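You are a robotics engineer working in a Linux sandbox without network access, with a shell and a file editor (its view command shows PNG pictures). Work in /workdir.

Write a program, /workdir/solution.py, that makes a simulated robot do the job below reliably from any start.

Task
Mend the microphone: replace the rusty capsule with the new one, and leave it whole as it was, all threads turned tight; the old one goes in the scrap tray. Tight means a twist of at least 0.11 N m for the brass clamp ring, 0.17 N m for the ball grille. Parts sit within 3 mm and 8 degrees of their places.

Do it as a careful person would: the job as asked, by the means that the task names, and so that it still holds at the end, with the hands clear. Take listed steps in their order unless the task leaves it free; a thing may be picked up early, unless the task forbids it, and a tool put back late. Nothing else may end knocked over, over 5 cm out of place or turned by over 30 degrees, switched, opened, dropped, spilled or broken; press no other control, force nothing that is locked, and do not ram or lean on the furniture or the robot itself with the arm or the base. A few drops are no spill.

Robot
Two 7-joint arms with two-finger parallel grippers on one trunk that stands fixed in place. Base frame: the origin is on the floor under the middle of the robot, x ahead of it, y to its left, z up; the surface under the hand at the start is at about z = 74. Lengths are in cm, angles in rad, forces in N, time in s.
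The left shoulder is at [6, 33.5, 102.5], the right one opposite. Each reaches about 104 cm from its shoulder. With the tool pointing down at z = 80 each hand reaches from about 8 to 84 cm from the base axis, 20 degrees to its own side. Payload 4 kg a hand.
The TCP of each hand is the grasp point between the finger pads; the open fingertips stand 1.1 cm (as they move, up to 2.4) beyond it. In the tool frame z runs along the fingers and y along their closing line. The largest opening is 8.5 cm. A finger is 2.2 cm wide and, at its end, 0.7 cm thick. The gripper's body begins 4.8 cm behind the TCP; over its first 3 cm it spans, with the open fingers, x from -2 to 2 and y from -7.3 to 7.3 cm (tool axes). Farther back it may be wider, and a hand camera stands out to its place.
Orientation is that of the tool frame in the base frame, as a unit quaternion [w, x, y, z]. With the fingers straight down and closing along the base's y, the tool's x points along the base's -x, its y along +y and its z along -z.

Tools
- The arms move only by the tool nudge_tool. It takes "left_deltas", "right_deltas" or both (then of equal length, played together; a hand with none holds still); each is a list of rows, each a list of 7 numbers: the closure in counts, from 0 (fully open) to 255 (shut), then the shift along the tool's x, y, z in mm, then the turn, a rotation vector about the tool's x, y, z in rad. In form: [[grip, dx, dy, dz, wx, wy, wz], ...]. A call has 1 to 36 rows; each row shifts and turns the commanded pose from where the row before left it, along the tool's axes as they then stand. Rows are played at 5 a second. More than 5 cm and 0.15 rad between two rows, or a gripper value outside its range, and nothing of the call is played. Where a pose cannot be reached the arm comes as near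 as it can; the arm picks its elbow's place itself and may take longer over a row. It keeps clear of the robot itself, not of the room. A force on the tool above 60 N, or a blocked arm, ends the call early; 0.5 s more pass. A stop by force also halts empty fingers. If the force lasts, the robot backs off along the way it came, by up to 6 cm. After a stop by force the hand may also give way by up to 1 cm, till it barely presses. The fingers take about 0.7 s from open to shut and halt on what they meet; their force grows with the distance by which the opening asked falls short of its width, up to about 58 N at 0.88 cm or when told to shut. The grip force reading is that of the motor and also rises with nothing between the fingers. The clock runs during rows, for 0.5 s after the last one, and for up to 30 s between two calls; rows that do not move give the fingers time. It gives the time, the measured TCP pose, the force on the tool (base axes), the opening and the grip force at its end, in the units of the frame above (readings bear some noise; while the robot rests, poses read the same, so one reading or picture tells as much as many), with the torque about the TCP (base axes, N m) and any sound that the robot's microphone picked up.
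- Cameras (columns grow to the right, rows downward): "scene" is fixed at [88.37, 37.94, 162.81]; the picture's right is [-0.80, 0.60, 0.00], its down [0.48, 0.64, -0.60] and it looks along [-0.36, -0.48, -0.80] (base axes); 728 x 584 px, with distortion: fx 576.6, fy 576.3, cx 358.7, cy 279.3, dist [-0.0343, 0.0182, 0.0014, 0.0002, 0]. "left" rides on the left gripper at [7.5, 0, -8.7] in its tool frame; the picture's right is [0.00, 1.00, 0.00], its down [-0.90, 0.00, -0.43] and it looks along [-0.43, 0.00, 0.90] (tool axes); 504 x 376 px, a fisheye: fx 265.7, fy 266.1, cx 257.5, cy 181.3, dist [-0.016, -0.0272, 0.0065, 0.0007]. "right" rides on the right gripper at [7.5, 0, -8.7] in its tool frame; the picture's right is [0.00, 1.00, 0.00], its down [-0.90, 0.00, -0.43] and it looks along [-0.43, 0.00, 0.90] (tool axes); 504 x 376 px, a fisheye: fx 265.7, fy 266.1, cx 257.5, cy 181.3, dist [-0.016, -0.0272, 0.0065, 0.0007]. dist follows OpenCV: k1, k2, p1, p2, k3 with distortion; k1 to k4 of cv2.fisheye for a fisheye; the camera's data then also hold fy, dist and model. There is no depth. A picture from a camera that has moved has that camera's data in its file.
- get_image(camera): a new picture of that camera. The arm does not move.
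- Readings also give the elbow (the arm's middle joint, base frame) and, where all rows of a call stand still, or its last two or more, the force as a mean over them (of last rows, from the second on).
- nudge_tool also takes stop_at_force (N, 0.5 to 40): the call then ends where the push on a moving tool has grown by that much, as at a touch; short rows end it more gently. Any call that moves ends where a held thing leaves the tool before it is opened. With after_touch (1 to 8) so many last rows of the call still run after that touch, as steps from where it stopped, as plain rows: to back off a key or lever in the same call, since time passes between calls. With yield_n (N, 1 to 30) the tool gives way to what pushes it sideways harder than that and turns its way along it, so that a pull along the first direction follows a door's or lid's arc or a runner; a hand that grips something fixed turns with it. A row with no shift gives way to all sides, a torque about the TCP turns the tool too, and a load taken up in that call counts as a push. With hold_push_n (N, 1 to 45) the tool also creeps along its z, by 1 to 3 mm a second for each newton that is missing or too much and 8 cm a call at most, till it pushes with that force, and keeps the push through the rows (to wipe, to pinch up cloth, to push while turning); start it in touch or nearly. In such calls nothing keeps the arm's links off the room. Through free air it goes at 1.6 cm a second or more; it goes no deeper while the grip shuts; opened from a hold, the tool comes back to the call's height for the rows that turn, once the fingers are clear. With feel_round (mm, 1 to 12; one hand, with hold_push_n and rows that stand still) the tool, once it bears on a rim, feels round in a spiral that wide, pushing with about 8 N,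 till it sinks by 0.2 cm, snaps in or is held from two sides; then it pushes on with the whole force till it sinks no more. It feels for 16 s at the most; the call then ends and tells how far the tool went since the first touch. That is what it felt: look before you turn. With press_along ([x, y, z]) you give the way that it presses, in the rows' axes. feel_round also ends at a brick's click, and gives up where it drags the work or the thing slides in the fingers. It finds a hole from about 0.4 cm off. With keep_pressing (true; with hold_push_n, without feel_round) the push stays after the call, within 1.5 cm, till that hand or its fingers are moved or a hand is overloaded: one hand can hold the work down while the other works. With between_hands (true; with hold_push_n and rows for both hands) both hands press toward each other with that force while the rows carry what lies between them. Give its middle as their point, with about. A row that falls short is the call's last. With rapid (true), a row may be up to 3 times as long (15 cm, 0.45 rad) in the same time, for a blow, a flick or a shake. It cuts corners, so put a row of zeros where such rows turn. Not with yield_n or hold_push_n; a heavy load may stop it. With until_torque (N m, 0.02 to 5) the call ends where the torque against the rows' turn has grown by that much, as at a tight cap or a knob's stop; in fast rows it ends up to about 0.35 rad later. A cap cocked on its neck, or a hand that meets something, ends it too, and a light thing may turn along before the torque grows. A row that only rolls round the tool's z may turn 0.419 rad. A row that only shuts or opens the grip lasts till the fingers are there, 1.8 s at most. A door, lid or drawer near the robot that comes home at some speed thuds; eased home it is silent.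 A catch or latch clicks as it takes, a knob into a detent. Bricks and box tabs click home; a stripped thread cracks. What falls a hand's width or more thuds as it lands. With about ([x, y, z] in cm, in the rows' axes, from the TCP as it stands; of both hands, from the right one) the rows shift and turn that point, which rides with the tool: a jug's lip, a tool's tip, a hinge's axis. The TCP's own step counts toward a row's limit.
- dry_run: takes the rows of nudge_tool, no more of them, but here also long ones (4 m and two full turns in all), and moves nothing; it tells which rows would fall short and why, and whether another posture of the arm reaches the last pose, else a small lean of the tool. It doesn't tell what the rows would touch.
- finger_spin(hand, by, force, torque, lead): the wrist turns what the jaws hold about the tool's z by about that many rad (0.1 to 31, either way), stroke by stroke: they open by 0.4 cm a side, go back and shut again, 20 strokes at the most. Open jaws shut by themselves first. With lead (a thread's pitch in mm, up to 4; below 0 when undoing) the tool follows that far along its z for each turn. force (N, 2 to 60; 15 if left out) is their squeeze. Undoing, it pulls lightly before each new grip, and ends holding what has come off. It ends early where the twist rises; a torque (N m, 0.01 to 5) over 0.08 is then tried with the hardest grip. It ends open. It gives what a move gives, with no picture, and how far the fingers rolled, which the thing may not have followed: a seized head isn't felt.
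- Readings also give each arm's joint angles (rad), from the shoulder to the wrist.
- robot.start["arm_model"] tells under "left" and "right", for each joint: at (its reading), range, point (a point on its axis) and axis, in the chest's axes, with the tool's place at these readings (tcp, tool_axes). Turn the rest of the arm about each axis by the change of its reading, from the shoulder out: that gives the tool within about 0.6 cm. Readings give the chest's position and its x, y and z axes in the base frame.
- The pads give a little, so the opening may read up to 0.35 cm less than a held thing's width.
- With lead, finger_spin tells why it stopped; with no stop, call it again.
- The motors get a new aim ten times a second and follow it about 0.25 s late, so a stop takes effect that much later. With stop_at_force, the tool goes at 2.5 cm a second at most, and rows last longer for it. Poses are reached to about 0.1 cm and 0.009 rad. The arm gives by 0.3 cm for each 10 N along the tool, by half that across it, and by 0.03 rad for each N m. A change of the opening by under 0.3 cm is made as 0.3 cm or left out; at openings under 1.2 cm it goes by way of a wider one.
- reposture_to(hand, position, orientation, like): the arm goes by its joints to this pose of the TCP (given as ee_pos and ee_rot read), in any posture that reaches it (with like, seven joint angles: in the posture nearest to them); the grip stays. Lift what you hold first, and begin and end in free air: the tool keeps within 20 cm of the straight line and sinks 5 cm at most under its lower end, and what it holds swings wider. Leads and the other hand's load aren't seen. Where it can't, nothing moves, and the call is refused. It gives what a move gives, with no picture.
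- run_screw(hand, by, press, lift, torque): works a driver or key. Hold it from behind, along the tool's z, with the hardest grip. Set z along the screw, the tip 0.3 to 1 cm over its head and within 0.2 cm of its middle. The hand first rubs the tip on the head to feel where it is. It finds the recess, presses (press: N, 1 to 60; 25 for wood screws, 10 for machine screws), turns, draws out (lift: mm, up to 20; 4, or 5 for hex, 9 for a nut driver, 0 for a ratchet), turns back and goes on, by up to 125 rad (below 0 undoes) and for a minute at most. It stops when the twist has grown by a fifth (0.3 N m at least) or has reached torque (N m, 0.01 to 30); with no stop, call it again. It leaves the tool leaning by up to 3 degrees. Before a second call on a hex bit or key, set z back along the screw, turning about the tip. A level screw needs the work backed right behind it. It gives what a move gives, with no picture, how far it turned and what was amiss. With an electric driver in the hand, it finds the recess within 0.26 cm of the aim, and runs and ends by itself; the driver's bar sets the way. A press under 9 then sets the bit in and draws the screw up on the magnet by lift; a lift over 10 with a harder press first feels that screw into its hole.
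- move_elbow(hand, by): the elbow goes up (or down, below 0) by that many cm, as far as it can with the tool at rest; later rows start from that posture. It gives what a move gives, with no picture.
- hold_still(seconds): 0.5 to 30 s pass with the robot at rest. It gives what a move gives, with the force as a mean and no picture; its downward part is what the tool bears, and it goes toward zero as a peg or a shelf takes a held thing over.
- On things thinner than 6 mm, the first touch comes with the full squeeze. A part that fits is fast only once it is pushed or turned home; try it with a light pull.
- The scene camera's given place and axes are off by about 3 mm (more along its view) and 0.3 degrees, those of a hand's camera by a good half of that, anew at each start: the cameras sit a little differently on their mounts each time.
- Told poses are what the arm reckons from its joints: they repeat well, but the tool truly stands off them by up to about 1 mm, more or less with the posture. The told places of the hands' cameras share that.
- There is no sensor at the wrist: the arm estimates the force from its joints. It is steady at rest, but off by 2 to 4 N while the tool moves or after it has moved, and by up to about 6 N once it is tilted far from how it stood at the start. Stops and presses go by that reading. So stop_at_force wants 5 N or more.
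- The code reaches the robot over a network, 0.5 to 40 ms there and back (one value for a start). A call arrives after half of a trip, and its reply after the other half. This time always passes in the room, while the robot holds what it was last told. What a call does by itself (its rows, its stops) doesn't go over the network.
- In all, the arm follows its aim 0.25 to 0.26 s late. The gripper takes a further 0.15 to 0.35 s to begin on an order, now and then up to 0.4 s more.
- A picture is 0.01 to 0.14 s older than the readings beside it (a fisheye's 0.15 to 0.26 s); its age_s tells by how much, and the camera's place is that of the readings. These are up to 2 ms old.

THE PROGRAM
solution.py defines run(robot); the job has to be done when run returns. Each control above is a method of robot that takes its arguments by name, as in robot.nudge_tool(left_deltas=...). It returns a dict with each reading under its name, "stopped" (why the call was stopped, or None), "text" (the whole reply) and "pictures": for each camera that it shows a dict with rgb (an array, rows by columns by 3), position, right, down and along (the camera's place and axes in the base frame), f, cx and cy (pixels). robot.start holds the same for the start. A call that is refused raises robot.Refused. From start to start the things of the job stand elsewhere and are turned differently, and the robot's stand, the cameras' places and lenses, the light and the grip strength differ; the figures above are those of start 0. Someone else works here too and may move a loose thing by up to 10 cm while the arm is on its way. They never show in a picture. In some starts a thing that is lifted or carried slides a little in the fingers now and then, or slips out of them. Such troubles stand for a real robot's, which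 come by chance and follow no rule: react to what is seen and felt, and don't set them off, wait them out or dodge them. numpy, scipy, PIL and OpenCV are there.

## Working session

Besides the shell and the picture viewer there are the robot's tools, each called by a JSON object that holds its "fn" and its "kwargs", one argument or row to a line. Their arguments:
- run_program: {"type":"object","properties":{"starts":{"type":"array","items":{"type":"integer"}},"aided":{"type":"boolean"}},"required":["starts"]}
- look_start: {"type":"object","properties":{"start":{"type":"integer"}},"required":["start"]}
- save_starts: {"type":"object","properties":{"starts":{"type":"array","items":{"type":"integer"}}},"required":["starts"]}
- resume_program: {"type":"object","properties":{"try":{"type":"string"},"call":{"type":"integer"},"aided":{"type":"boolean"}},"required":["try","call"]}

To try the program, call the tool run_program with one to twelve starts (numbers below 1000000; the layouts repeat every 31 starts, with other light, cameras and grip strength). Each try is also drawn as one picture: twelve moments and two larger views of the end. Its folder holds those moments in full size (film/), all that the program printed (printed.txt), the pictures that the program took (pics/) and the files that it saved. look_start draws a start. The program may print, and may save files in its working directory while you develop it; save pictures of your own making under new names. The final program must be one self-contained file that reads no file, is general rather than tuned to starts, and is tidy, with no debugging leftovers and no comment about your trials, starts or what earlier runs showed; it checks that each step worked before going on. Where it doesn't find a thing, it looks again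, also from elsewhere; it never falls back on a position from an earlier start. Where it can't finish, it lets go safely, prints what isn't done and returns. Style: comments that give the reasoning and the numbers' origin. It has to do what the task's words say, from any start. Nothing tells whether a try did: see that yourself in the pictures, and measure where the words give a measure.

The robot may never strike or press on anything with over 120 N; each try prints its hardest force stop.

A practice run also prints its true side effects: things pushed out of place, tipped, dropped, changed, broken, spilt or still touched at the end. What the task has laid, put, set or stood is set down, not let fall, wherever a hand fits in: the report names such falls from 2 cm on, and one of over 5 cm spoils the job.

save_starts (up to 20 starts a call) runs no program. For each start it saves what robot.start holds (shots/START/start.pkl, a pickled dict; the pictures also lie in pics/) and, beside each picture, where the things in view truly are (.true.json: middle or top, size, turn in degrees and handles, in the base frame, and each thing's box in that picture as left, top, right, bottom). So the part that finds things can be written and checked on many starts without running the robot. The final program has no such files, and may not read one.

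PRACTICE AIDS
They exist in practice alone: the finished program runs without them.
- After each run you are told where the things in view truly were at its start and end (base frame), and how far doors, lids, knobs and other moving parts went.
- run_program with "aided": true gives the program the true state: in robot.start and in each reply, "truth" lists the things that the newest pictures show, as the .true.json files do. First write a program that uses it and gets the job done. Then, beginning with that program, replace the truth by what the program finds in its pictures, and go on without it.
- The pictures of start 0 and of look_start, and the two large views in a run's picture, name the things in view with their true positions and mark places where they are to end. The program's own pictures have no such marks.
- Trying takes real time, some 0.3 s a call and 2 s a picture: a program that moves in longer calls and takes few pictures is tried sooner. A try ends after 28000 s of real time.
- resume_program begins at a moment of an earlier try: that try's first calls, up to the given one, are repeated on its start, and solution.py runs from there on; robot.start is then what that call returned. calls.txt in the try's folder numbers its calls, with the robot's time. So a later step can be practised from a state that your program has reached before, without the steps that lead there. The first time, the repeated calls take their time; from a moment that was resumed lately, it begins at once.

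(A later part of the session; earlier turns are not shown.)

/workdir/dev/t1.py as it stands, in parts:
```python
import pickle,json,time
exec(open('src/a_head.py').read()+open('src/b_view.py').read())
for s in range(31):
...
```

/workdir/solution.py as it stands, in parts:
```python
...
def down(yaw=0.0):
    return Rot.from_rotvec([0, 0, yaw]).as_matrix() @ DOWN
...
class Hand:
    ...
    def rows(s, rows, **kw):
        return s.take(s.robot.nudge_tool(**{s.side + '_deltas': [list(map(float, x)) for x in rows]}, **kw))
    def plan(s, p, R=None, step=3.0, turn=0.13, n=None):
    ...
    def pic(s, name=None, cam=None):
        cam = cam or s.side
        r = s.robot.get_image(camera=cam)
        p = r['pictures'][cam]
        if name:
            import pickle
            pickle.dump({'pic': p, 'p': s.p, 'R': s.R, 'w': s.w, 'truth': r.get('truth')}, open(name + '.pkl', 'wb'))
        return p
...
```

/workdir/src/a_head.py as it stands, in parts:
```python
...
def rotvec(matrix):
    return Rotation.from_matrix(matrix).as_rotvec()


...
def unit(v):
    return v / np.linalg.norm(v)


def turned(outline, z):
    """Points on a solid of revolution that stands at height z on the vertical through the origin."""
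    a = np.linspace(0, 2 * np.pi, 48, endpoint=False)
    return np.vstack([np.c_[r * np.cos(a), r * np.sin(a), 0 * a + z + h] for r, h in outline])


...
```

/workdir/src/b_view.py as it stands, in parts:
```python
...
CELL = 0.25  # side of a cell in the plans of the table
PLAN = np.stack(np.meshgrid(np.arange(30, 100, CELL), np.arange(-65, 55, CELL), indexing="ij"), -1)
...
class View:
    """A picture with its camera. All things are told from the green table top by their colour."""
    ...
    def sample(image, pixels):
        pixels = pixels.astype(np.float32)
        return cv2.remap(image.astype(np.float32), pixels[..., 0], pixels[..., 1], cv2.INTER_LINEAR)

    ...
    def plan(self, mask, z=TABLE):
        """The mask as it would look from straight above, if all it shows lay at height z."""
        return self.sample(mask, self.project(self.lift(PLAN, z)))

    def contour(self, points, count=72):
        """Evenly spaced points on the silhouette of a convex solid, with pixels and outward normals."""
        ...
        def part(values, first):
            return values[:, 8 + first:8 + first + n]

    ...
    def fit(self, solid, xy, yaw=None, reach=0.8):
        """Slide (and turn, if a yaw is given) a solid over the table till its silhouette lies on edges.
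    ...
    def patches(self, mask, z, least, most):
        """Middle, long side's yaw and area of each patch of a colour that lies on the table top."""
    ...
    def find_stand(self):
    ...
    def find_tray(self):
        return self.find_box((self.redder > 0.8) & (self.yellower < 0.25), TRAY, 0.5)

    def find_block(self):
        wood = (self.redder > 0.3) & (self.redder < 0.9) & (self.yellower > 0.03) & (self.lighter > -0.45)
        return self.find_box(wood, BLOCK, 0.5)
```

```bash
cd /workdir && python3 - <<'EOF'
s=open('src/b_view.py').read()
s=s.rstrip('\n')+'''

    def find_part(self, part, near):
        """Where a part stands upright on the table: the best fit, and of like ones the nearest."""
        height = max(h for _, h in part.outline)
        mask = ~self.table
        if part is FILTER:
            mask &= self.lighter < -0.45
        area = np.pi * (part.width / 2) ** 2
        best, best_score = None, 0.0
        for middle, _, _ in self.patches(mask, TABLE + height / 2, 0.6 * area, 2.5 * area):
            xy, _, quality = self.fit(turned(part.outline, TABLE), middle)
            score = quality - 0.01 * np.linalg.norm(xy - near)
            if quality > 0.5 and score > best_score and self.looks_like(part, xy):
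                best, best_score = xy, score
        return best

    def looks_like(self, part, xy):
        """Filter and ring are of one size, but one is black and the other brass."""
        _, pixels, _ = self.contour(turned(part.outline, TABLE) + at(xy, 0))
        inner = (pixels.mean(0) + 0.8 * (pixels - pixels.mean(0)))[None]
        brass = np.mean(self.sample(self.yellower, inner) > 0.25) > 0.25
        return brass == (part is RING)


'''
open('src/b_view.py','w').write(s)
EOF
cat > src/c_arm.py <<'EOF'
# ---------------------------------------------------------------------------------------- moving

DOWN = np.diag([-1.0, 1.0, -1.0])  # the tool's axes with the fingers down, at yaw 0
HAND = 31.0  # from the wrist to the TCP, by the arm's model
REACH = 72.8  # from the shoulder to the wrist; stretched straight it is 73.5
ROLL_END = 2.85  # the wrist rolls 3.05 rad either way

# The tool is turned by yaw about the vertical and then tipped over by the rotation vector lean.
Pose = namedtuple("Pose", "place yaw lean")


class Trouble(Exception):
    """A step didn't work out."""


def axes_of(pose):
    return rot(pose.lean) @ rot([0, 0, pose.yaw]) @ DOWN


class Link:
    """The robot with its latest readings."""

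    def __init__(self, robot):
        self.robot, self.now = robot, robot.start

    def call(self, control, **arguments):
        self.now = getattr(self.robot, control)(**arguments)
        return self.now

    def picture(self, camera):
        return self.robot.get_image(camera=camera)["pictures"][camera]

    def heard(self, sound):
        return any(line.startswith("heard") and sound in line for line in self.now["text"].split("\n"))


class Arm:
    """One arm. Rows count from the commanded pose, not the measured one, so that pose is kept here."""

    def __init__(self, link, side):
        self.link, self.side, self.grip = link, side, 0.0
        self.shoulder = np.array([6.0, 33.0 if side == "left" else -33.0, 102.5])
        self.aim = Pose(self.place, 0.0, np.zeros(3))
        self.take_measured_pose()

    def reading(self, name):
        return np.array(self.link.now[f"{self.side}_{name}"], float)

    place = property(lambda self: self.reading("ee_pos"))
    force = property(lambda self: self.reading("contact_force"))
    twist = property(lambda self: self.reading("torque")[2])
    opening = property(lambda self: float(self.reading("opening")))
    axes = property(lambda self: Rotation.from_quat(np.roll(self.reading("ee_rot"), -1)).as_matrix())

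    def take_measured_pose(self):
        yaw = self.aim.yaw + rotvec((rot(self.aim.lean).T @ self.axes) @ (rot([0, 0, self.aim.yaw]) @ DOWN).T)[2]
        self.aim = Pose(self.place, yaw, rotvec(self.axes @ (rot([0, 0, yaw]) @ DOWN).T))

    def yaw_at(self, roll):
        """The yaw at which the right wrist stands at this roll."""
        return self.aim.yaw + roll - self.reading("joint angles")[6]

    def lean_for(self, place, reach=REACH):
        """The least lean toward the shoulder that brings a place within reach."""
        out = unit(at(place - self.shoulder, 0))
        for angle in np.arange(0, 0.95, 0.004):
            lean = angle * np.cross(out, [0, 0, 1])
            if np.linalg.norm(place + rot(lean) @ [0, 0, HAND] - self.shoulder) <= reach:
                break
        return lean

    def pose(self, place=None, yaw=None, lean=None):
        place = self.aim.place if place is None else np.array(place, float)
        return Pose(place, self.aim.yaw if yaw is None else yaw, self.lean_for(place) if lean is None else lean)

    def path(self, targets, step=4.0, roll=0.4):
        """The poses, row by row, on straight lines through the targets."""
        poses, start = [], self.aim
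        for end in targets:
            tip, turn = np.linalg.norm(end.lean - start.lean), abs(end.yaw - start.yaw)
            # Only a row that does nothing but roll may turn by more than 0.15 rad.
            count = max(np.linalg.norm(end.place - start.place) / step,
                        turn / roll if tip < 1e-9 else np.hypot(tip, turn) / min(roll, 0.12))
            count = max(1, int(np.ceil(count - 1e-6)))
            poses += [Pose(*(a + (b - a) * (i + 1) / count for a, b in zip(start, end))) for i in range(count)]
            start = end
        return poses

    def rows(self, poses):
        return [[self.grip, *(10 * axes_of(a).T @ (b.place - a.place)).tolist(),
                 *np.round(rotvec(axes_of(a).T @ axes_of(b)), 7).tolist()]
                for a, b in zip([self.aim] + poses, poses)]

    def play(self, poses, **options):
        """Run through the poses; True if a touch or a twist ended that early."""
        for first in range(0, len(poses), 36):
            batch = poses[first:first + 36]
            if self.link.call("nudge_tool", **{f"{self.side}_deltas": self.rows(batch)}, **options)["stopped"]:
                self.take_stop([self.aim] + batch)
                return True
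            self.aim = batch[-1]
        return False

    def take_stop(self, poses):
        """After a stop the commanded pose lies on the rows' line, as far along as the tool got."""
        place, axes = self.place, self.axes
        line = [Pose(*(a + (b - a) * t for a, b in zip(start, end)))
                for start, end in zip(poses, poses[1:]) for t in np.linspace(0, 1, 21)]
        self.aim = min(line, key=lambda pose: np.linalg.norm(pose.place - place) ** 2
                       + 9 * np.linalg.norm(rotvec(axes.T @ axes_of(pose))) ** 2)

    def go(self, *targets, step=4.0):
        """A move through free air, checked at its end."""
        if self.play(self.path(targets, step)):
            raise Trouble(f"the {self.side} arm was stopped: {self.link.now['stopped']}")
        miss = np.linalg.norm(self.place - self.aim.place) + 10 * np.linalg.norm(rotvec(self.axes.T @ axes_of(self.aim)))
        if miss > 1.0:
            self.take_measured_pose()
            raise Trouble(f"the {self.side} arm fell short of {np.round(targets[-1].place, 1)}")

    def shift(self, by, step=1.0, **options):
        """A short straight move that may be in touch with something."""
        return self.play(self.path([self.aim._replace(place=self.aim.place + by)], step), **options)

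    def set_jaws(self, width):
        self.grip = float(np.clip(255 * (1 - width / 8.5), 0, 255))
        self.play([self.aim])

    def squeeze(self, width, force):
        """The jaws press with 66 N for each cm that they are told to close beyond a thing's width."""
        self.set_jaws(width - force / 66 if force < 58 else 0)
        return self.holds(width)

    def holds(self, width):
        return abs(self.opening - width) < 0.25 and self.reading("finger_force") > 4


EOF
cat > src/d_job.py <<'EOF'
# --------------------------------------------------------------------------------------- the job

HOLD_Z = 83.3  # the left hand's grip: clear of the stand below and of the right fingers above
HANDLE_WIDTH = 3.17  # at that height
SIDEWAYS = dict(yaw=np.pi / 2, lean=np.array([-np.pi / 2, 0, 0]))  # fingers toward -y, camera on top
FRONT = -np.pi  # the yaw that puts the right camera in front, away from the leaflet
CLEAR = 92.6  # over this height the foot of a carried part is clear of the opened microphone
PITCH = 0.09  # of both threads
UP = np.array([0.0, 0.0, 1.0])


class Job:
    def __init__(self, robot):
        self.link = Link(robot)
        self.left, self.right = Arm(self.link, "left"), Arm(self.link, "right")
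        self.bias = np.zeros(3)  # how far the right camera sits off its told place, in the tool's axes
        self.axis = None  # the microphone's axis, as the right arm reckons places
        self.left_offset = np.zeros(2)  # what the left arm reckons differently
        self.block = self.tray = None
        self.parked = {}

    # Looking

    def look(self):
        return View(self.link.picture("right"), self.right.axes @ self.bias)

    def travel(self, xy, z, yaw=FRONT, over=97.0):
        """Take the right hand up, across and down."""
        arm = self.right
        top = max(over, z)
        poses = [arm.pose(at(arm.aim.place, max(top, arm.aim.place[2]))), arm.pose(at(xy, top), yaw), arm.pose(at(xy, z), yaw)]
        arm.go(*poses)

    def overview(self, offset=(3, -8)):
        self.travel(self.axis + offset, 103)
        return self.look()

    def survey(self):
        """Find the stand roughly from afar, then the stand, block and tray from above."""
        pictures = self.link.now["pictures"]
        rough = [View(pictures[camera]).find_stand() for camera in ("scene", "right", "left")]
        self.axis = next((xy for xy in rough if xy is not None), np.array([62.0, -4.0]))
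        self.left.go(self.left.pose([45, 42, 115], np.pi / 2, np.zeros(3)))
        self.right.go(self.right.pose(at(self.right.place, 112), FRONT), self.right.pose(at(self.axis + (3, -8), 110)))
        view = self.overview()
        self.axis = view.find_stand()
        if self.axis is None:
            raise Trouble("the microphone wasn't found")
        self.note(view)
        self.map = view

    def note(self, view):
        block, tray = view.find_block(), view.find_tray()
        self.block, self.tray = block or self.block, tray or self.tray

    def sight(self, solid, guess):
        xy, _, quality = self.look().fit(solid, guess, reach=0.6)
        if quality < 0.25:
            raise Trouble("the microphone's head wasn't seen")
        return xy

    def calibrate(self):
        """Two looks from opposite sides: their mean is the axis, half their difference the camera's error."""
        solid = turned(GRILLE.outline, GRILLE.seat)
        self.travel(self.axis, 93.5)
        first, axes = self.sight(solid, self.axis), self.right.axes
        self.right.go(self.right.pose(yaw=FRONT + np.pi))
        second = self.sight(solid, self.axis)
        self.axis = (first + second) / 2
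        self.bias += axes.T @ at(self.axis - first, 0)

    # Holding the handle

    def take_handle(self, solid):
        left = self.left
        x, y = self.axis + self.left_offset
        left.go(left.pose([x, y + 20, 110], np.pi / 2, SIDEWAYS["lean"] / 2),
                left.pose([x, y + 12, 96], **SIDEWAYS), left.pose([x, y + 9, HOLD_Z], **SIDEWAYS))
        before = self.sight(solid, self.axis)
        x, y = before + self.left_offset
        left.go(left.pose([x, y, HOLD_Z], **SIDEWAYS), step=2)
        left.set_jaws(HANDLE_WIDTH + 0.6)
        if not left.squeeze(HANDLE_WIDTH, 58):
            raise Trouble("the left hand missed the handle")
        # Pressed into its stand with about 8 N, the handle stays seated when a part is pulled lightly.
        left.shift(-0.45 * UP)
        for _ in range(3):
            self.axis = self.sight(solid, before)
            if np.linalg.norm(self.axis - before) < 0.08:
                break
            # The handle tips about its foot; the grip is a good half as high over that as the head.
            left.shift(at(0.6 * (before - self.axis), 0))
        self.left_offset = left.aim.place[:2] - self.axis

    def release_handle(self):
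        left = self.left
        left.shift(0.45 * UP)
        left.set_jaws(8.5)
        x, y, _ = left.aim.place
        left.go(left.pose([x, y + 9, HOLD_Z], **SIDEWAYS), left.pose([x, y + 12, 96], **SIDEWAYS),
                left.pose([x, y + 20, 110], np.pi / 2, SIDEWAYS["lean"] / 2),
                left.pose([45, 42, 115], np.pi / 2, np.zeros(3)))

    # Parts on the table

    def free_spot(self, view):
        """The nearest place to the right of the microphone with room for a part and the fingers."""
        bare = view.plan(view.table) > 0.5
        bare = cv2.morphologyEx(bare.astype(np.uint8), cv2.MORPH_CLOSE, np.ones((3, 3), np.uint8))
        room = cv2.distanceTransform(bare, cv2.DIST_L2, 5) * CELL
        for xy in self.parked.values():
            room = np.minimum(room, np.linalg.norm(PLAN - xy, axis=2) - 3)
        away = PLAN - self.axis
        distance = np.linalg.norm(away, axis=2)
        allowed = ((distance > 14) & (away[..., 0] > -3) & (away[..., 1] < -6)
                   & (np.linalg.norm(PLAN - self.right.shoulder[:2], axis=2) < 69))
        cost = np.where(allowed & (room > 4), distance + 8 * np.maximum(0, 5.5 - room), np.inf)
        if not np.isfinite(cost.min()):
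            raise Trouble("no free place on the table")
        return PLAN[np.unravel_index(cost.argmin(), cost.shape)]

    def park(self, part):
        arm = self.right
        spot = self.free_spot(self.map)
        self.travel(spot, TABLE + part.hold + 7, over=CLEAR + part.hold)
        self.look()
        arm.go(arm.pose(at(spot, TABLE + part.hold + 1.5)))
        arm.shift(-2.6 * UP, step=0.3, stop_at_force=5)
        arm.set_jaws(part.width + 2)
        self.parked[part.name] = spot

    def fetch(self, part):
        arm = self.right
        arm.grip = 0.0
        if part is CAPSULE:
            xy, foot = self.block[0], TABLE + 0.9
        else:
            xy, foot = self.parked[part.name], TABLE
        self.travel(xy, 88)
        view = self.look()
        if part is CAPSULE:
            xy, yaw = view.find_block()
        else:
            xy = view.find_part(part, xy)
        if xy is None:
            raise Trouble(f"the {part.name} wasn't found")
        arm.go(arm.pose(at(xy, 88)), arm.pose(at(xy, foot + part.hold + 3.5)))
        if part is CAPSULE:
            xy, _, quality = self.look().fit(box(BLOCK), xy, yaw)
        else:
            xy, _, quality = self.look().fit(turned(part.outline, TABLE), xy)
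        arm.grip = 255 * (1 - (part.width + 2) / 8.5)
        arm.go(arm.pose(at(xy, arm.aim.place[2])), arm.pose(at(xy, foot + part.hold)), step=1.2)
        # Two grips at right angles put the part on the tool's axis.
        arm.squeeze(part.width, 15)
        arm.set_jaws(part.width + 1.2)
        arm.go(arm.pose(yaw=max(FRONT - np.pi / 2, arm.yaw_at(-2.95))))
        if not arm.squeeze(part.width, 58 if part is CAPSULE else 35):
            raise Trouble(f"the {part.name} wasn't gripped")
        self.parked.pop(part.name, None)
        arm.shift(3 * UP)
        self.look()

    # Work on the microphone

    def straddle(self, part, yaw):
        arm = self.right
        arm.grip = 255 * (1 - (part.width + 2) / 8.5)
        self.travel(self.axis, 95.5, yaw, over=95.5)
        arm.go(arm.pose(at(self.axis, part.seat + part.hold)), step=1.5)

    def comes_free(self):
        """Pull lightly; a part that is still on its thread keeps the hand from rising."""
        arm = self.right
        before = arm.place[2]
        arm.shift(0.4 * UP, step=0.2)
        if arm.place[2] - before > 0.27:
            return True
        arm.shift(-0.4 * UP)
        return False

    def unscrew(self, part):
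        arm = self.right
        z = part.seat + part.hold
        self.straddle(part, arm.yaw_at(-2.3))
        done = 0.0
        for _ in range(6):
            arm.go(arm.pose(at(self.axis, z + PITCH * done / (2 * np.pi)), arm.yaw_at(-ROLL_END)))
            if not arm.squeeze(part.width, 32):
                raise Trouble(f"the {part.name} wasn't gripped")
            angle = arm.yaw_at(ROLL_END) - arm.aim.yaw
            # Drawn up by 1.5 mm, the part rises as it leaves its thread; resting on it, it would catch.
            lifted = arm.aim._replace(place=arm.aim.place + 0.15 * UP, yaw=arm.aim.yaw + 0.3)
            end = arm.aim._replace(place=lifted.place + PITCH * angle / (2 * np.pi) * UP, yaw=arm.aim.yaw + angle)
            arm.play(arm.path([lifted], roll=0.15) + arm.path([end])[1:])
            done += angle
            if done > 3 * np.pi and self.comes_free():
                return self.lift_off(part)
            arm.set_jaws(part.width + 1.2)
        raise Trouble(f"the {part.name} doesn't come off")

    def lift_off(self, part):
        arm = self.right
        arm.go(arm.pose(at(self.axis, CLEAR + part.hold)), step=1.0)
        if not arm.holds(part.width):
            raise Trouble(f"the {part.name} was lost")

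    def take_off(self, part):
        self.straddle(part, FRONT)
        if not self.right.squeeze(part.width, 32):
            raise Trouble(f"the {part.name} wasn't gripped")
        self.lift_off(part)

    def both(self, right_by, left_by, count):
        ends = [arm.aim._replace(place=arm.aim.place + by * UP) for arm, by in ((self.right, right_by), (self.left, left_by))]
        paths = [arm.path([end], abs(by) / count) for arm, end, by in zip((self.right, self.left), ends, (right_by, left_by))]
        self.link.call("nudge_tool", right_deltas=self.right.rows(paths[0]), left_deltas=self.left.rows(paths[1]))
        self.right.aim, self.left.aim = ends

    def pull_capsule(self):
        arm = self.right
        self.straddle(CAPSULE, FRONT)
        if not arm.squeeze(CAPSULE.width, 58):
            raise Trouble("the rusty capsule wasn't gripped")
        for count in range(1, 9):
            self.both(0.25, -0.2, 2)
            if self.link.heard("pop"):
                break
        else:
            raise Trouble("the rusty capsule doesn't come out")
        self.both(0.5, 0.2 * count, 4)
        self.lift_off(CAPSULE)

    def scrap(self):
        arm = self.right
        middle = self.tray[0]
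        high = at(middle, 92)
        arm.go(arm.pose(at(self.axis, 99), FRONT), arm.pose(at(middle, 99), lean=arm.lean_for(at(middle, 99), 70)),
               arm.pose(high, lean=arm.lean_for(high, 70)))
        self.note(self.look())
        middle = self.tray[0]
        floor = at(middle, TABLE + 0.4)
        lean = arm.lean_for(floor + (CAPSULE.hold + 2) * UP, 70)
        place = floor + rot(lean) @ (CAPSULE.hold * UP)
        arm.go(arm.pose(place + 6 * UP, lean=lean), arm.pose(place + 1.5 * UP, lean=lean))
        arm.shift(-2.6 * UP, step=0.3, stop_at_force=5)
        arm.set_jaws(CAPSULE.width + 1.6)
        arm.go(arm.pose(place + 5 * UP, lean=lean), arm.pose(high, lean=arm.lean_for(high, 70)))
        self.look()
        arm.go(arm.pose(at(middle, 99), lean=arm.lean_for(at(middle, 99), 70)), arm.pose(at(self.axis, 99)))

    def lower_on(self, part, yaw, top):
        """Lower a held part along the axis till it bears on something; top is where it could first touch."""
        arm = self.right
        self.travel(self.axis, CLEAR + part.hold, yaw, over=CLEAR + part.hold)
        arm.go(arm.pose(at(self.axis, top + part.hold + 0.4)), step=1.5)
        self.link.picture("left")
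        arm.play(arm.path([arm.pose(at(self.axis, (top + part.seat) / 2 + part.hold)), arm.pose(at(self.axis, part.seat + part.hold - 0.6))], 0.3), stop_at_force=6)
        return arm.place[2] - part.hold - part.seat

    def insert_capsule(self):
        arm = self.right
        high = self.lower_on(CAPSULE, FRONT, 88.4)
        if high > 0.45:
            raise Trouble("the new capsule didn't enter")
        for count in range(1, 9):
            arm.shift(-0.25 * UP, step=0.125)
            if self.link.heard("snap") or arm.force[2] > 35:
                break
        arm.shift((0.25 * count) * UP)
        arm.set_jaws(CAPSULE.width + 2)

    def put_on(self, part):
        high = self.lower_on(part, FRONT, 91.1)
        if high > 0.3:
            raise Trouble(f"the {part.name} didn't go down")
        self.right.set_jaws(part.width + 2)

    def screw_on(self, part, top, target):
        arm = self.right
        high = self.lower_on(part, 0.0, top)
        if high > 0.5:
            raise Trouble(f"the {part.name} didn't go down")
        z, done = arm.place[2] - 0.1, 0.0
        for _ in range(5):
            angle = arm.aim.yaw - arm.yaw_at(-ROLL_END)
            start = arm.aim.yaw
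            end = Pose(at(self.axis, z - PITCH * (done + angle) / (2 * np.pi)), start - angle, arm.aim.lean)
            stopped = arm.play(arm.path([end], roll=0.4 if done < 7 else 0.15), until_torque=0.25)
            done += start - arm.aim.yaw
            if stopped:
                break
            arm.set_jaws(part.width + 1.2)
            arm.go(arm.pose(yaw=arm.yaw_at(ROLL_END)))
            arm.squeeze(part.width, 25)
        arm.set_jaws(part.width + 1.2)
        arm.go(arm.pose(yaw=arm.aim.yaw + 0.5 if arm.aim.yaw < -2 else arm.aim.yaw - 0.5))
        arm.squeeze(part.width, 40)
        for _ in range(12):
            arm.play([arm.aim._replace(yaw=arm.aim.yaw - 0.025)])
            if arm.twist > target:
                break
        arm.set_jaws(part.width + 2)

    def run(self):
        self.survey()
        self.calibrate()
        self.take_handle(turned(GRILLE.outline, GRILLE.seat))
        self.unscrew(GRILLE)
        self.park(GRILLE)
        self.take_off(FILTER)
        self.park(FILTER)
        self.unscrew(RING)
        self.park(RING)
        self.pull_capsule()
        self.release_handle()
        self.scrap()
        self.right.grip = 0.0
        self.travel(self.axis, 91.5)
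        self.take_handle(turned(NECK, 0))
        self.fetch(CAPSULE)
        self.insert_capsule()
        self.fetch(RING)
        self.screw_on(RING, 91.1, 0.35)
        self.fetch(FILTER)
        self.put_on(FILTER)
        self.fetch(GRILLE)
        self.screw_on(GRILLE, 91.8, 0.42)
        self.release_handle()
        self.overview()


def run(robot):
    job = Job(robot)
    try:
        job.run()
    except Trouble as trouble:
        print("Not done:", trouble)
EOF
cat > dev/log.py <<'EOF'


# ---- dev logging (not part of the solution)
import time as _time, pickle as _pickle, traceback as _tb, sys as _sys
_LOG = open('log.txt', 'w')
def _w(s): _LOG.write(s + '\n'); _LOG.flush()
def _where():
    f, names = _sys._getframe(2), []
    while f:
        if isinstance(f.f_locals.get('self'), Job) and not f.f_code.co_name.startswith(('<', '_')) and f.f_code.co_name != 'run':
            p = f.f_locals.get('part')
            names.append(f.f_code.co_name + (':' + p.name.split()[-1] if p else ''))
        f = f.f_back
    return '/'.join(names[::-1])
def _truth(r):
    S = {'ball grille': 'G', 'black pop filter': 'F', 'brass clamp ring': 'R', 'rusty capsule': 'O', 'new capsule': 'N', 'microphone handle': 'H', 'service stand': 'S', 'capsule block': 'B', 'scrap tray': 'T', 'microphone leaflet': 'L'}
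    return ' '.join(f"{S.get(t['name'], t['name'])}{t['centre']}y{t['yaw']:.0f}t{t['tilt']}".replace(' ', '') for t in r.get('truth', []) if 'centre' in t)
_N = [0]; _J = []
_call, _picture, _fit = Link.call, Link.picture, View.fit
def _logcall(self, control, **a):
    r = _call(self, control, **a); _N[0] += 1
    s = f"#{_N[0]} t={r['clock']:.1f} {_where()}"
    for side in ('right', 'left'):
        if side + '_deltas' in a or (side == 'right' and control != 'nudge_tool'):
            s += f" {side[0].upper()} p={r[side+'_ee_pos']} j7={r[side+'_joint angles'][6]:.2f} f={r[side+'_contact_force']} tz={r[side+'_torque'][2]} w={r[side+'_opening']} ff={r[side+'_finger_force']}".replace(', ', ',')
    if 'left_deltas' not in a: s += f" Lz={r['left_ee_pos'][2]} Lfz={r['left_contact_force'][2]} Ltz={r['left_torque'][2]}"
    if r['stopped']: s += ' STOP ' + r['stopped'][:70]
    for l in r['text'].split('\n'):
        if not l.startswith(('left', 'right', 'chest', 'clock', 'stopped')): s += ' {' + l[:150] + '}'
    _w(s); _J.append((_N[0], _where(), r['left_joint angles'], r['right_joint angles']))
    return r
def _logpic(self, camera):
    r = self.robot.get_image(camera=camera); _N[0] += 1
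    p = r['pictures'][camera]
    _w(f"#{_N[0]} PIC {camera} {_where()} {_truth(r)}")
    _pickle.dump({'pic': p, 'now': {k: v for k, v in self.now.items() if k not in ('pictures', 'arm_model')}, 'truth': r.get('truth'), 'where': _where()}, open(f'p{_N[0]:03d}.pkl', 'wb'))
    return p
def _logfit(self, solid, xy, *a, **k):
    out = _fit(self, solid, xy, *a, **k)
    _w(f"     fit {_sys._getframe(1).f_code.co_name} {np.round(xy,2)} -> {np.round(out[0],2)} q={out[2]:.2f}")
    return out
Link.call, Link.picture, View.fit = _logcall, _logpic, _logfit
_run = run
def run(robot):
    t0, c0 = _time.time(), _time.process_time()
    _w('start ' + _truth(robot.start))
    try: _run(robot)
    except Exception: print(_tb.format_exc()[-900:])
    _pickle.dump({'J': _J, 'model': robot.start.get('arm_model')}, open('joints.pk', 'wb'))
    print(f'real {_time.time()-t0:.0f} s, cpu {_time.process_time()-c0:.0f} s')
EOF
cat > mk.sh <<'EOF'
#!/bin/bash
# mk.sh [extra dev files]: builds solution.py from src/
cat src/[a-z]_*.py "$@" > solution.py; python3 -m py_compile solution.py
EOF
./mk.sh dev/log.py
```

```text
(no output)
```

{"fn": "run_program", "kwargs": {
  "starts": [0],
  "aided": true
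}}

```text
start 0: the program ran to its end; ended at 0 s after 1 calls; force stops 0; side effects: none; picture: runs/016_start0/film.png
truly, at the start (base frame, cm): new capsule middle [55.9, -19.2, 76.7], turned 54.0 degrees; ball grille middle [59.0, -4.0, 89.7], turned 90.0 degrees; scrap tray top [57.3, 21.6, 74.4], turned 82.0 degrees; microphone leaflet middle [33.9, -12.4, 87.3], turned 89.0 degrees; microphone handle middle [59.0, -4.0, 82.0], turned 90.0 degrees; scrap tray middle [57.3, 21.6, 75.2], turned 82.0 degrees
truly, at the end (base frame, cm): new capsule middle [55.9, -19.2, 76.7], turned 54.0 degrees; ball grille middle [59.0, -4.0, 89.7], turned 90.0 degrees; scrap tray top [57.3, 21.6, 74.4], turned 82.0 degrees; microphone leaflet middle [33.9, -12.4, 87.3], turned 89.0 degrees; microphone handle middle [59.0, -4.0, 82.0], turned 90.0 degrees; scrap tray middle [57.3, 21.6, 75.2], turned 82.0 degrees
^^^^^^^^^^^^^^^^^^^^^^^^^^^^^^^^^^^^^^^^^^
  File "solution.py", line 367, in go
    if self.play(self.path(targets, step)):
       ~~~~~~~~~^^^^^^^^^^^^^^^^^^^^^^^^^^
  File "solution.py", line 351, in play
    if self.link.call("nudge_tool", **{f"{self.side}_deltas": self.rows(batch)}, **options)["stopped"]:
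       ~~~~~~~~~~~~~~^^^^^^^^^^^^^^^^^^^^^^^^^^^^^^^^^^^^^^^^^^^^^^^^^^^^^^^^^^^^^^^^^^^^^^
  File "solution.py", line 749, in _logcall
    r = _call(self, control, **a); _N[0] += 1
  File "solution.py", line 280, in call
    self.now = getattr(self.robot, control)(**arguments)
               ~~~~~~~~~~~~~~~~~~~~~~~~~~~~^^^^^^^^^^^^^
           ~~~~~~~~~~~~^^
Refused: row 1 steps farther than a row can; nothing moved

real 1 s, cpu 0 s
```

```bash
cd /workdir && cat mk.sh && cat src/a_head.py src/b_view.py
```

```text
#!/bin/bash
# mk.sh [extra dev files]: builds solution.py from src/
cat src/[a-z]_*.py "$@" > solution.py; python3 -m py_compile solution.py
"""Replace the capsule of a vocal microphone that stands in a service stand.

The handle sits loose in its stand, so the left hand holds it from the side while the right hand
works from above: grille, pop filter and clamp ring come off and are parked on the table, the rusty
capsule goes to the scrap tray, the new one is pushed home, and the parts go back in reverse order.
Lengths are in cm and in the base frame, angles in rad, forces in N, twists in N m.
"""
from collections import namedtuple

import cv2
import numpy as np
from scipy.spatial.transform import Rotation

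TABLE = 74.0

# A round part: its outline as (radius, height over its foot), the height of its foot when it sits
# on the microphone, and the width and height (of the TCP over the foot) at which it is gripped.
# The fingertips reach 2.4 cm beyond the TCP, so these heights keep them 0.2 to 0.3 cm above what
# lies under the part (for the capsule: above its flange).
Part = namedtuple("Part", "name outline seat width hold")
BALL = [(2.5 * np.cos(a), 3.25 + 2.5 * np.sin(a)) for a in np.radians([-45, -25, 25, 45, 65, 85])]
GRILLE = Part("ball grille", [(2.03, 0), (2.05, 1.3), (2.56, 3.0), (2.56, 3.5)] + BALL, 86.8, 5.12, 3.3)
FILTER = Part("pop filter", [(1.6, 0), (1.6, 2.3), (1.35, 2.75)], 89.0, 3.17, 2.75)
RING = Part("clamp ring", [(1.55, 0), (1.55, 1.3), (1.45, 1.4)], 87.6, 3.1, 2.6)
CAPSULE = Part("capsule", [(0.58, 0), (1.17, 0.9), (1.17, 1.2), (0.98, 3.5), (0.9, 3.6)], 87.5, 1.95, 3.85)

STAND = [(6.0, 0), (6.0, 1.4), (5.8, 1.6)]  # the stand's foot plate
NECK = [(1.88, 86.2), (1.88, 86.8), (1.72, 87.5), (1.2, 88.4)]  # the bare top of the handle
BLOCK = (6.0, 6.0, 1.8)  # the wooden block that holds the new capsule, its stub sunk by 0.9 cm
TRAY = (13.0, 9.0, 2.5)  # outer size; its floor is 0.4 cm thick


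def rot(vector):
    return Rotation.from_rotvec(vector).as_matrix()


def rotvec(matrix):
    return Rotation.from_matrix(matrix).as_rotvec()


def at(xy, z):
    return np.array([xy[0], xy[1], z], float)


def unit(v):
    return v / np.linalg.norm(v)


def turned(outline, z):
    """Points on a solid of revolution that stands at height z on the vertical through the origin."""
    a = np.linspace(0, 2 * np.pi, 48, endpoint=False)
    return np.vstack([np.c_[r * np.cos(a), r * np.sin(a), 0 * a + z + h] for r, h in outline])


def box(size):
    return np.array([[x * size[0], y * size[1], TABLE + h] for x in (-0.5, 0.5) for y in (-0.5, 0.5)
                     for h in (0, size[2])])


# ---------------------------------------------------------------------------------------- seeing

CELL = 0.25  # side of a cell in the plans of the table
PLAN = np.stack(np.meshgrid(np.arange(30, 100, CELL), np.arange(-65, 55, CELL), indexing="ij"), -1)


def disc(radius):
    n = int(radius / CELL)
    return (np.hypot(*np.mgrid[-n:n + 1, -n:n + 1]) <= radius / CELL).astype(np.float32)


def share(mask, outer, inner=0.0):
    """For each cell of a plan, the share of the disc or annulus round it that the mask covers."""
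    whole, hole = disc(outer), disc(inner) * (inner > 0)
    total = [cv2.filter2D(mask.astype(np.float32), -1, k, borderType=cv2.BORDER_CONSTANT)
             for k in (whole, hole)]
    return (total[0] - total[1]) / (whole.sum() - hole.sum())


class View:
    """A picture with its camera. All things are told from the green table top by their colour."""

    def __init__(self, picture, shift=(0, 0, 0)):
        self.picture = picture
        self.eye = np.asarray(picture["position"], float) + shift
        self.axes = np.array([picture["right"], picture["down"], picture["along"]], float)
        self.rgb = cv2.GaussianBlur(picture["rgb"].astype(np.float32), (0, 0), 0.6)
        # Ratios of the channels hold in shadow; the offset keeps the grain of black things small.
        log = np.log(cv2.GaussianBlur(self.rgb, (0, 0), 0.6) + 12)
        colour = np.dstack([log[..., 1] - log[..., 0], log[..., 1] - log[..., 2], log.mean(2)])
        seen = self.sample(colour, self.project(self.lift(PLAN[::4, ::4], TABLE))).reshape(-1, 3)
        green = seen[(seen[:, 0] > 0.12) & (seen[:, 1] > -0.05)]
        table = np.median(green, 0) if len(green) > 50 else np.array([0.3, 0.15, 4.9])
        # Each picture has its own cast and exposure, so all colours count from the table's.
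        self.redder, self.yellower, self.lighter = np.moveaxis((colour - table) * [-1, 1, 1], 2, 0)
        self.table = (np.abs(self.redder) < 0.16) & (np.abs(self.yellower) < 0.14) & (self.lighter > -0.85)

    @staticmethod
    def lift(xy, z):
        return np.concatenate([xy, np.full(xy.shape[:-1] + (1,), z)], -1)

    @staticmethod
    def sample(image, pixels):
        pixels = pixels.astype(np.float32)
        return cv2.remap(image.astype(np.float32), pixels[..., 0], pixels[..., 1], cv2.INTER_LINEAR)

    def project(self, points):
        x, y, z = np.moveaxis((points - self.eye) @ self.axes.T, -1, 0)
        k = self.picture["dist"]
        if self.picture["model"] == "fisheye":
            r = np.hypot(x, y) + 1e-9
            t = np.arctan2(r, z)
            s = t * np.polyval([k[3], k[2], k[1], k[0], 1], t * t) / r
            u, v, valid = x * s, y * s, t < 1.05  # beyond this angle the lens shows black
        else:
            valid = z > 1
            x, y = x / np.maximum(z, 1), y / np.maximum(z, 1)
            q = x * x + y * y
            s = np.polyval([k[4], k[1], k[0], 1], q)
            u = x * s + 2 * k[2] * x * y + k[3] * (q + 2 * x * x)
            v = y * s + k[2] * (q + 2 * y * y) + 2 * k[3] * x * y
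        pixels = np.stack([self.picture["f"] * u + self.picture["cx"],
                           self.picture["fy"] * v + self.picture["cy"]], -1)
        return np.where(valid[..., None], pixels, -1e4)

    def plan(self, mask, z=TABLE):
        """The mask as it would look from straight above, if all it shows lay at height z."""
        return self.sample(mask, self.project(self.lift(PLAN, z)))

    def contour(self, points, count=72):
        """Evenly spaced points on the silhouette of a convex solid, with pixels and outward normals."""
        rays = points - self.eye
        along = unit(rays.mean(0))
        across = unit(np.cross(self.axes[1], along))
        flat = np.c_[rays @ across, rays @ np.cross(along, across)] / (rays @ along)[:, None]
        hull = cv2.convexHull((1000 * flat).astype(np.float32), returnPoints=False).ravel()
        hull = np.r_[hull, hull[0]]
        way = np.r_[0, np.cumsum(np.linalg.norm(np.diff(flat[hull], axis=0), axis=1))]
        stops = (np.arange(count) + 0.5) / count * way[-1]
        rim, ahead, behind = (np.stack([np.interp((stops + d * way[-1]) % way[-1], way, c)
                                        for c in points[hull].T], -1) for d in (0, 0.004, -0.004))
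        pixels = self.project(rim)
        normals = (self.project(ahead) - self.project(behind))[:, ::-1] * [1, -1]
        normals /= np.linalg.norm(normals, axis=1, keepdims=True) + 1e-9
        return rim, pixels, normals * np.sign(np.sum(normals * (pixels - pixels.mean(0))))

    def edges(self, pixels, normals, reach):
        """How far out along each normal a thing ends and the table begins; nan where it doesn't."""
        steps = np.arange(-reach - 4, reach + 4.1, 0.5)
        line = pixels[:, None] + steps[None, :, None] * normals[:, None]
        rgb, table = self.sample(np.sqrt(self.rgb), line), self.sample(self.table, line)
        n = len(steps) - 16

        def part(values, first):
            return values[:, 8 + first:8 + first + n]

        slope = np.linalg.norm(part(rgb, 1) - part(rgb, -1), axis=2)
        outside = np.mean([part(table, i) for i in (4, 6, 8)], 0)
        inside = np.mean([part(table, -i) for i in (2, 4, 6)], 0)
        score = slope * (outside > 0.6) * (inside < 0.7)
        best = score.argmax(1)
        near = np.abs(np.arange(n) - best[:, None]) <= 2
        weight = near * slope ** 2 + 1e-9
        offset = (weight * steps[8:8 + n]).sum(1) / weight.sum(1)
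        return np.where(score.max(1) > 0.3, offset, np.nan)

    def fit(self, solid, xy, yaw=None, reach=0.8):
        """Slide (and turn, if a yaw is given) a solid over the table till its silhouette lies on edges.

        Returns its place, its yaw, and the share of the silhouette that was found within a pixel.
        """
        pose = np.array([xy[0], xy[1], yaw or 0.0])
        free = 2 if yaw is None else 3
        for window in reach * np.array([1, 1, 0.6, 0.35, 0.2, 0.1, 0.1]):
            rim, pixels, normals = self.contour(solid @ rot([0, 0, pose[2]]).T + at(pose, 0))
            moves = [np.array([1, 0, 0]), np.array([0, 1, 0]), np.cross([0, 0, 1], rim - at(pose, 0))]
            slopes = np.stack([np.sum((self.project(rim + 0.01 * m) - pixels) * normals, 1) / 0.01
                               for m in moves[:free]], 1)
            scale = self.picture["f"] / np.linalg.norm(rim.mean(0) - self.eye)
            span = max(2.0, np.ceil(window * scale))
            offset = self.edges(pixels, normals, span)
            found = np.isfinite(offset) & (np.abs(slopes).max(1) < 50 * scale)
            if found.sum() < 8:
                return pose[:2], pose[2], 0.0
            slopes, offset, step = slopes[found], offset[found], np.zeros(free)
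            for width in (span, span / 2, span / 4, 0.7):  # ever less weight for stray edges
                weight = 1 / (1 + ((offset - slopes @ step) / max(width, 0.7)) ** 2)
                normal = slopes.T @ (weight[:, None] * slopes) + 0.01 * scale ** 2 * np.eye(free)
                step = np.linalg.solve(normal, slopes.T @ (weight * offset))
            pose[:free] += step
        return pose[:2], pose[2], np.sum(np.abs(offset - slopes @ step) < 1.0) / len(rim)

    def patches(self, mask, z, least, most):
        """Middle, long side's yaw and area of each patch of a colour that lies on the table top."""
        plan = (self.plan(mask, z) > 0.5).astype(np.uint8)
        plan = cv2.morphologyEx(plan, cv2.MORPH_CLOSE, disc(0.75).astype(np.uint8))
        table = self.plan(self.table)
        found = []
        for outline in cv2.findContours(plan, cv2.RETR_EXTERNAL, cv2.CHAIN_APPROX_NONE)[0]:
            cells = PLAN[outline[:, 0, 1], outline[:, 0, 0]].astype(np.float32)
            middle, sides, degrees = cv2.minAreaRect(cells)
            area = cv2.contourArea(cv2.convexHull(cells))
            # The wooden floor and the red rug have such colours too, but no table round them.
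            around = np.abs(np.linalg.norm(PLAN - middle, axis=2) - 0.5 * np.hypot(*sides) - 1.5) < 1
            if least < area < most and table[around].mean() > 0.3:
                found.append((np.array(middle), np.radians(degrees + 90 * (sides[0] < sides[1])), area))
        return sorted(found, key=lambda patch: -patch[2])

    def find_stand(self):
        dark = self.plan(self.lighter < -0.5, TABLE + 1.0) * (1 - self.plan(self.table, TABLE + 1.0))
        score = share(dark, 5.5) * share(self.plan(self.table), 9.0, 7.0)
        if score.max() < 0.25:
            return None
        xy, _, quality = self.fit(turned(STAND, TABLE), PLAN[np.unravel_index(score.argmax(), score.shape)],
                                  reach=1.5)
        return xy if quality > 0.35 else None

    def find_box(self, mask, size, least):
        area = size[0] * size[1]
        fits = [self.fit(box(size), middle, yaw, reach=1.5)
                for middle, yaw, _ in self.patches(mask, TABLE + size[2] / 2, least * area, 2.2 * area)]
        best = max(fits, key=lambda fit: fit[2], default=(None, None, 0))
        return best[:2] if best[2] > 0.35 else None

    def find_tray(self):
        return self.find_box((self.redder > 0.8) & (self.yellower < 0.25), TRAY, 0.5)

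    def find_block(self):
        wood = (self.redder > 0.3) & (self.redder < 0.9) & (self.yellower > 0.03) & (self.lighter > -0.45)
        return self.find_box(wood, BLOCK, 0.5)

    def find_part(self, part, near):
        """Where a part stands upright on the table: the best fit, and of like ones the nearest."""
        height = max(h for _, h in part.outline)
        mask = ~self.table
        if part is FILTER:
            mask &= self.lighter < -0.45
        area = np.pi * (part.width / 2) ** 2
        best, best_score = None, 0.0
        for middle, _, _ in self.patches(mask, TABLE + height / 2, 0.6 * area, 2.5 * area):
            xy, _, quality = self.fit(turned(part.outline, TABLE), middle)
            score = quality - 0.01 * np.linalg.norm(xy - near)
            if quality > 0.5 and score > best_score and self.looks_like(part, xy):
                best, best_score = xy, score
        return best

    def looks_like(self, part, xy):
        """Filter and ring are of one size, but one is black and the other brass."""
        _, pixels, _ = self.contour(turned(part.outline, TABLE) + at(xy, 0))
        inner = (pixels.mean(0) + 0.8 * (pixels - pixels.mean(0)))[None]
        brass = np.mean(self.sample(self.yellower, inner) > 0.25) > 0.25
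        return brass == (part is RING)
```

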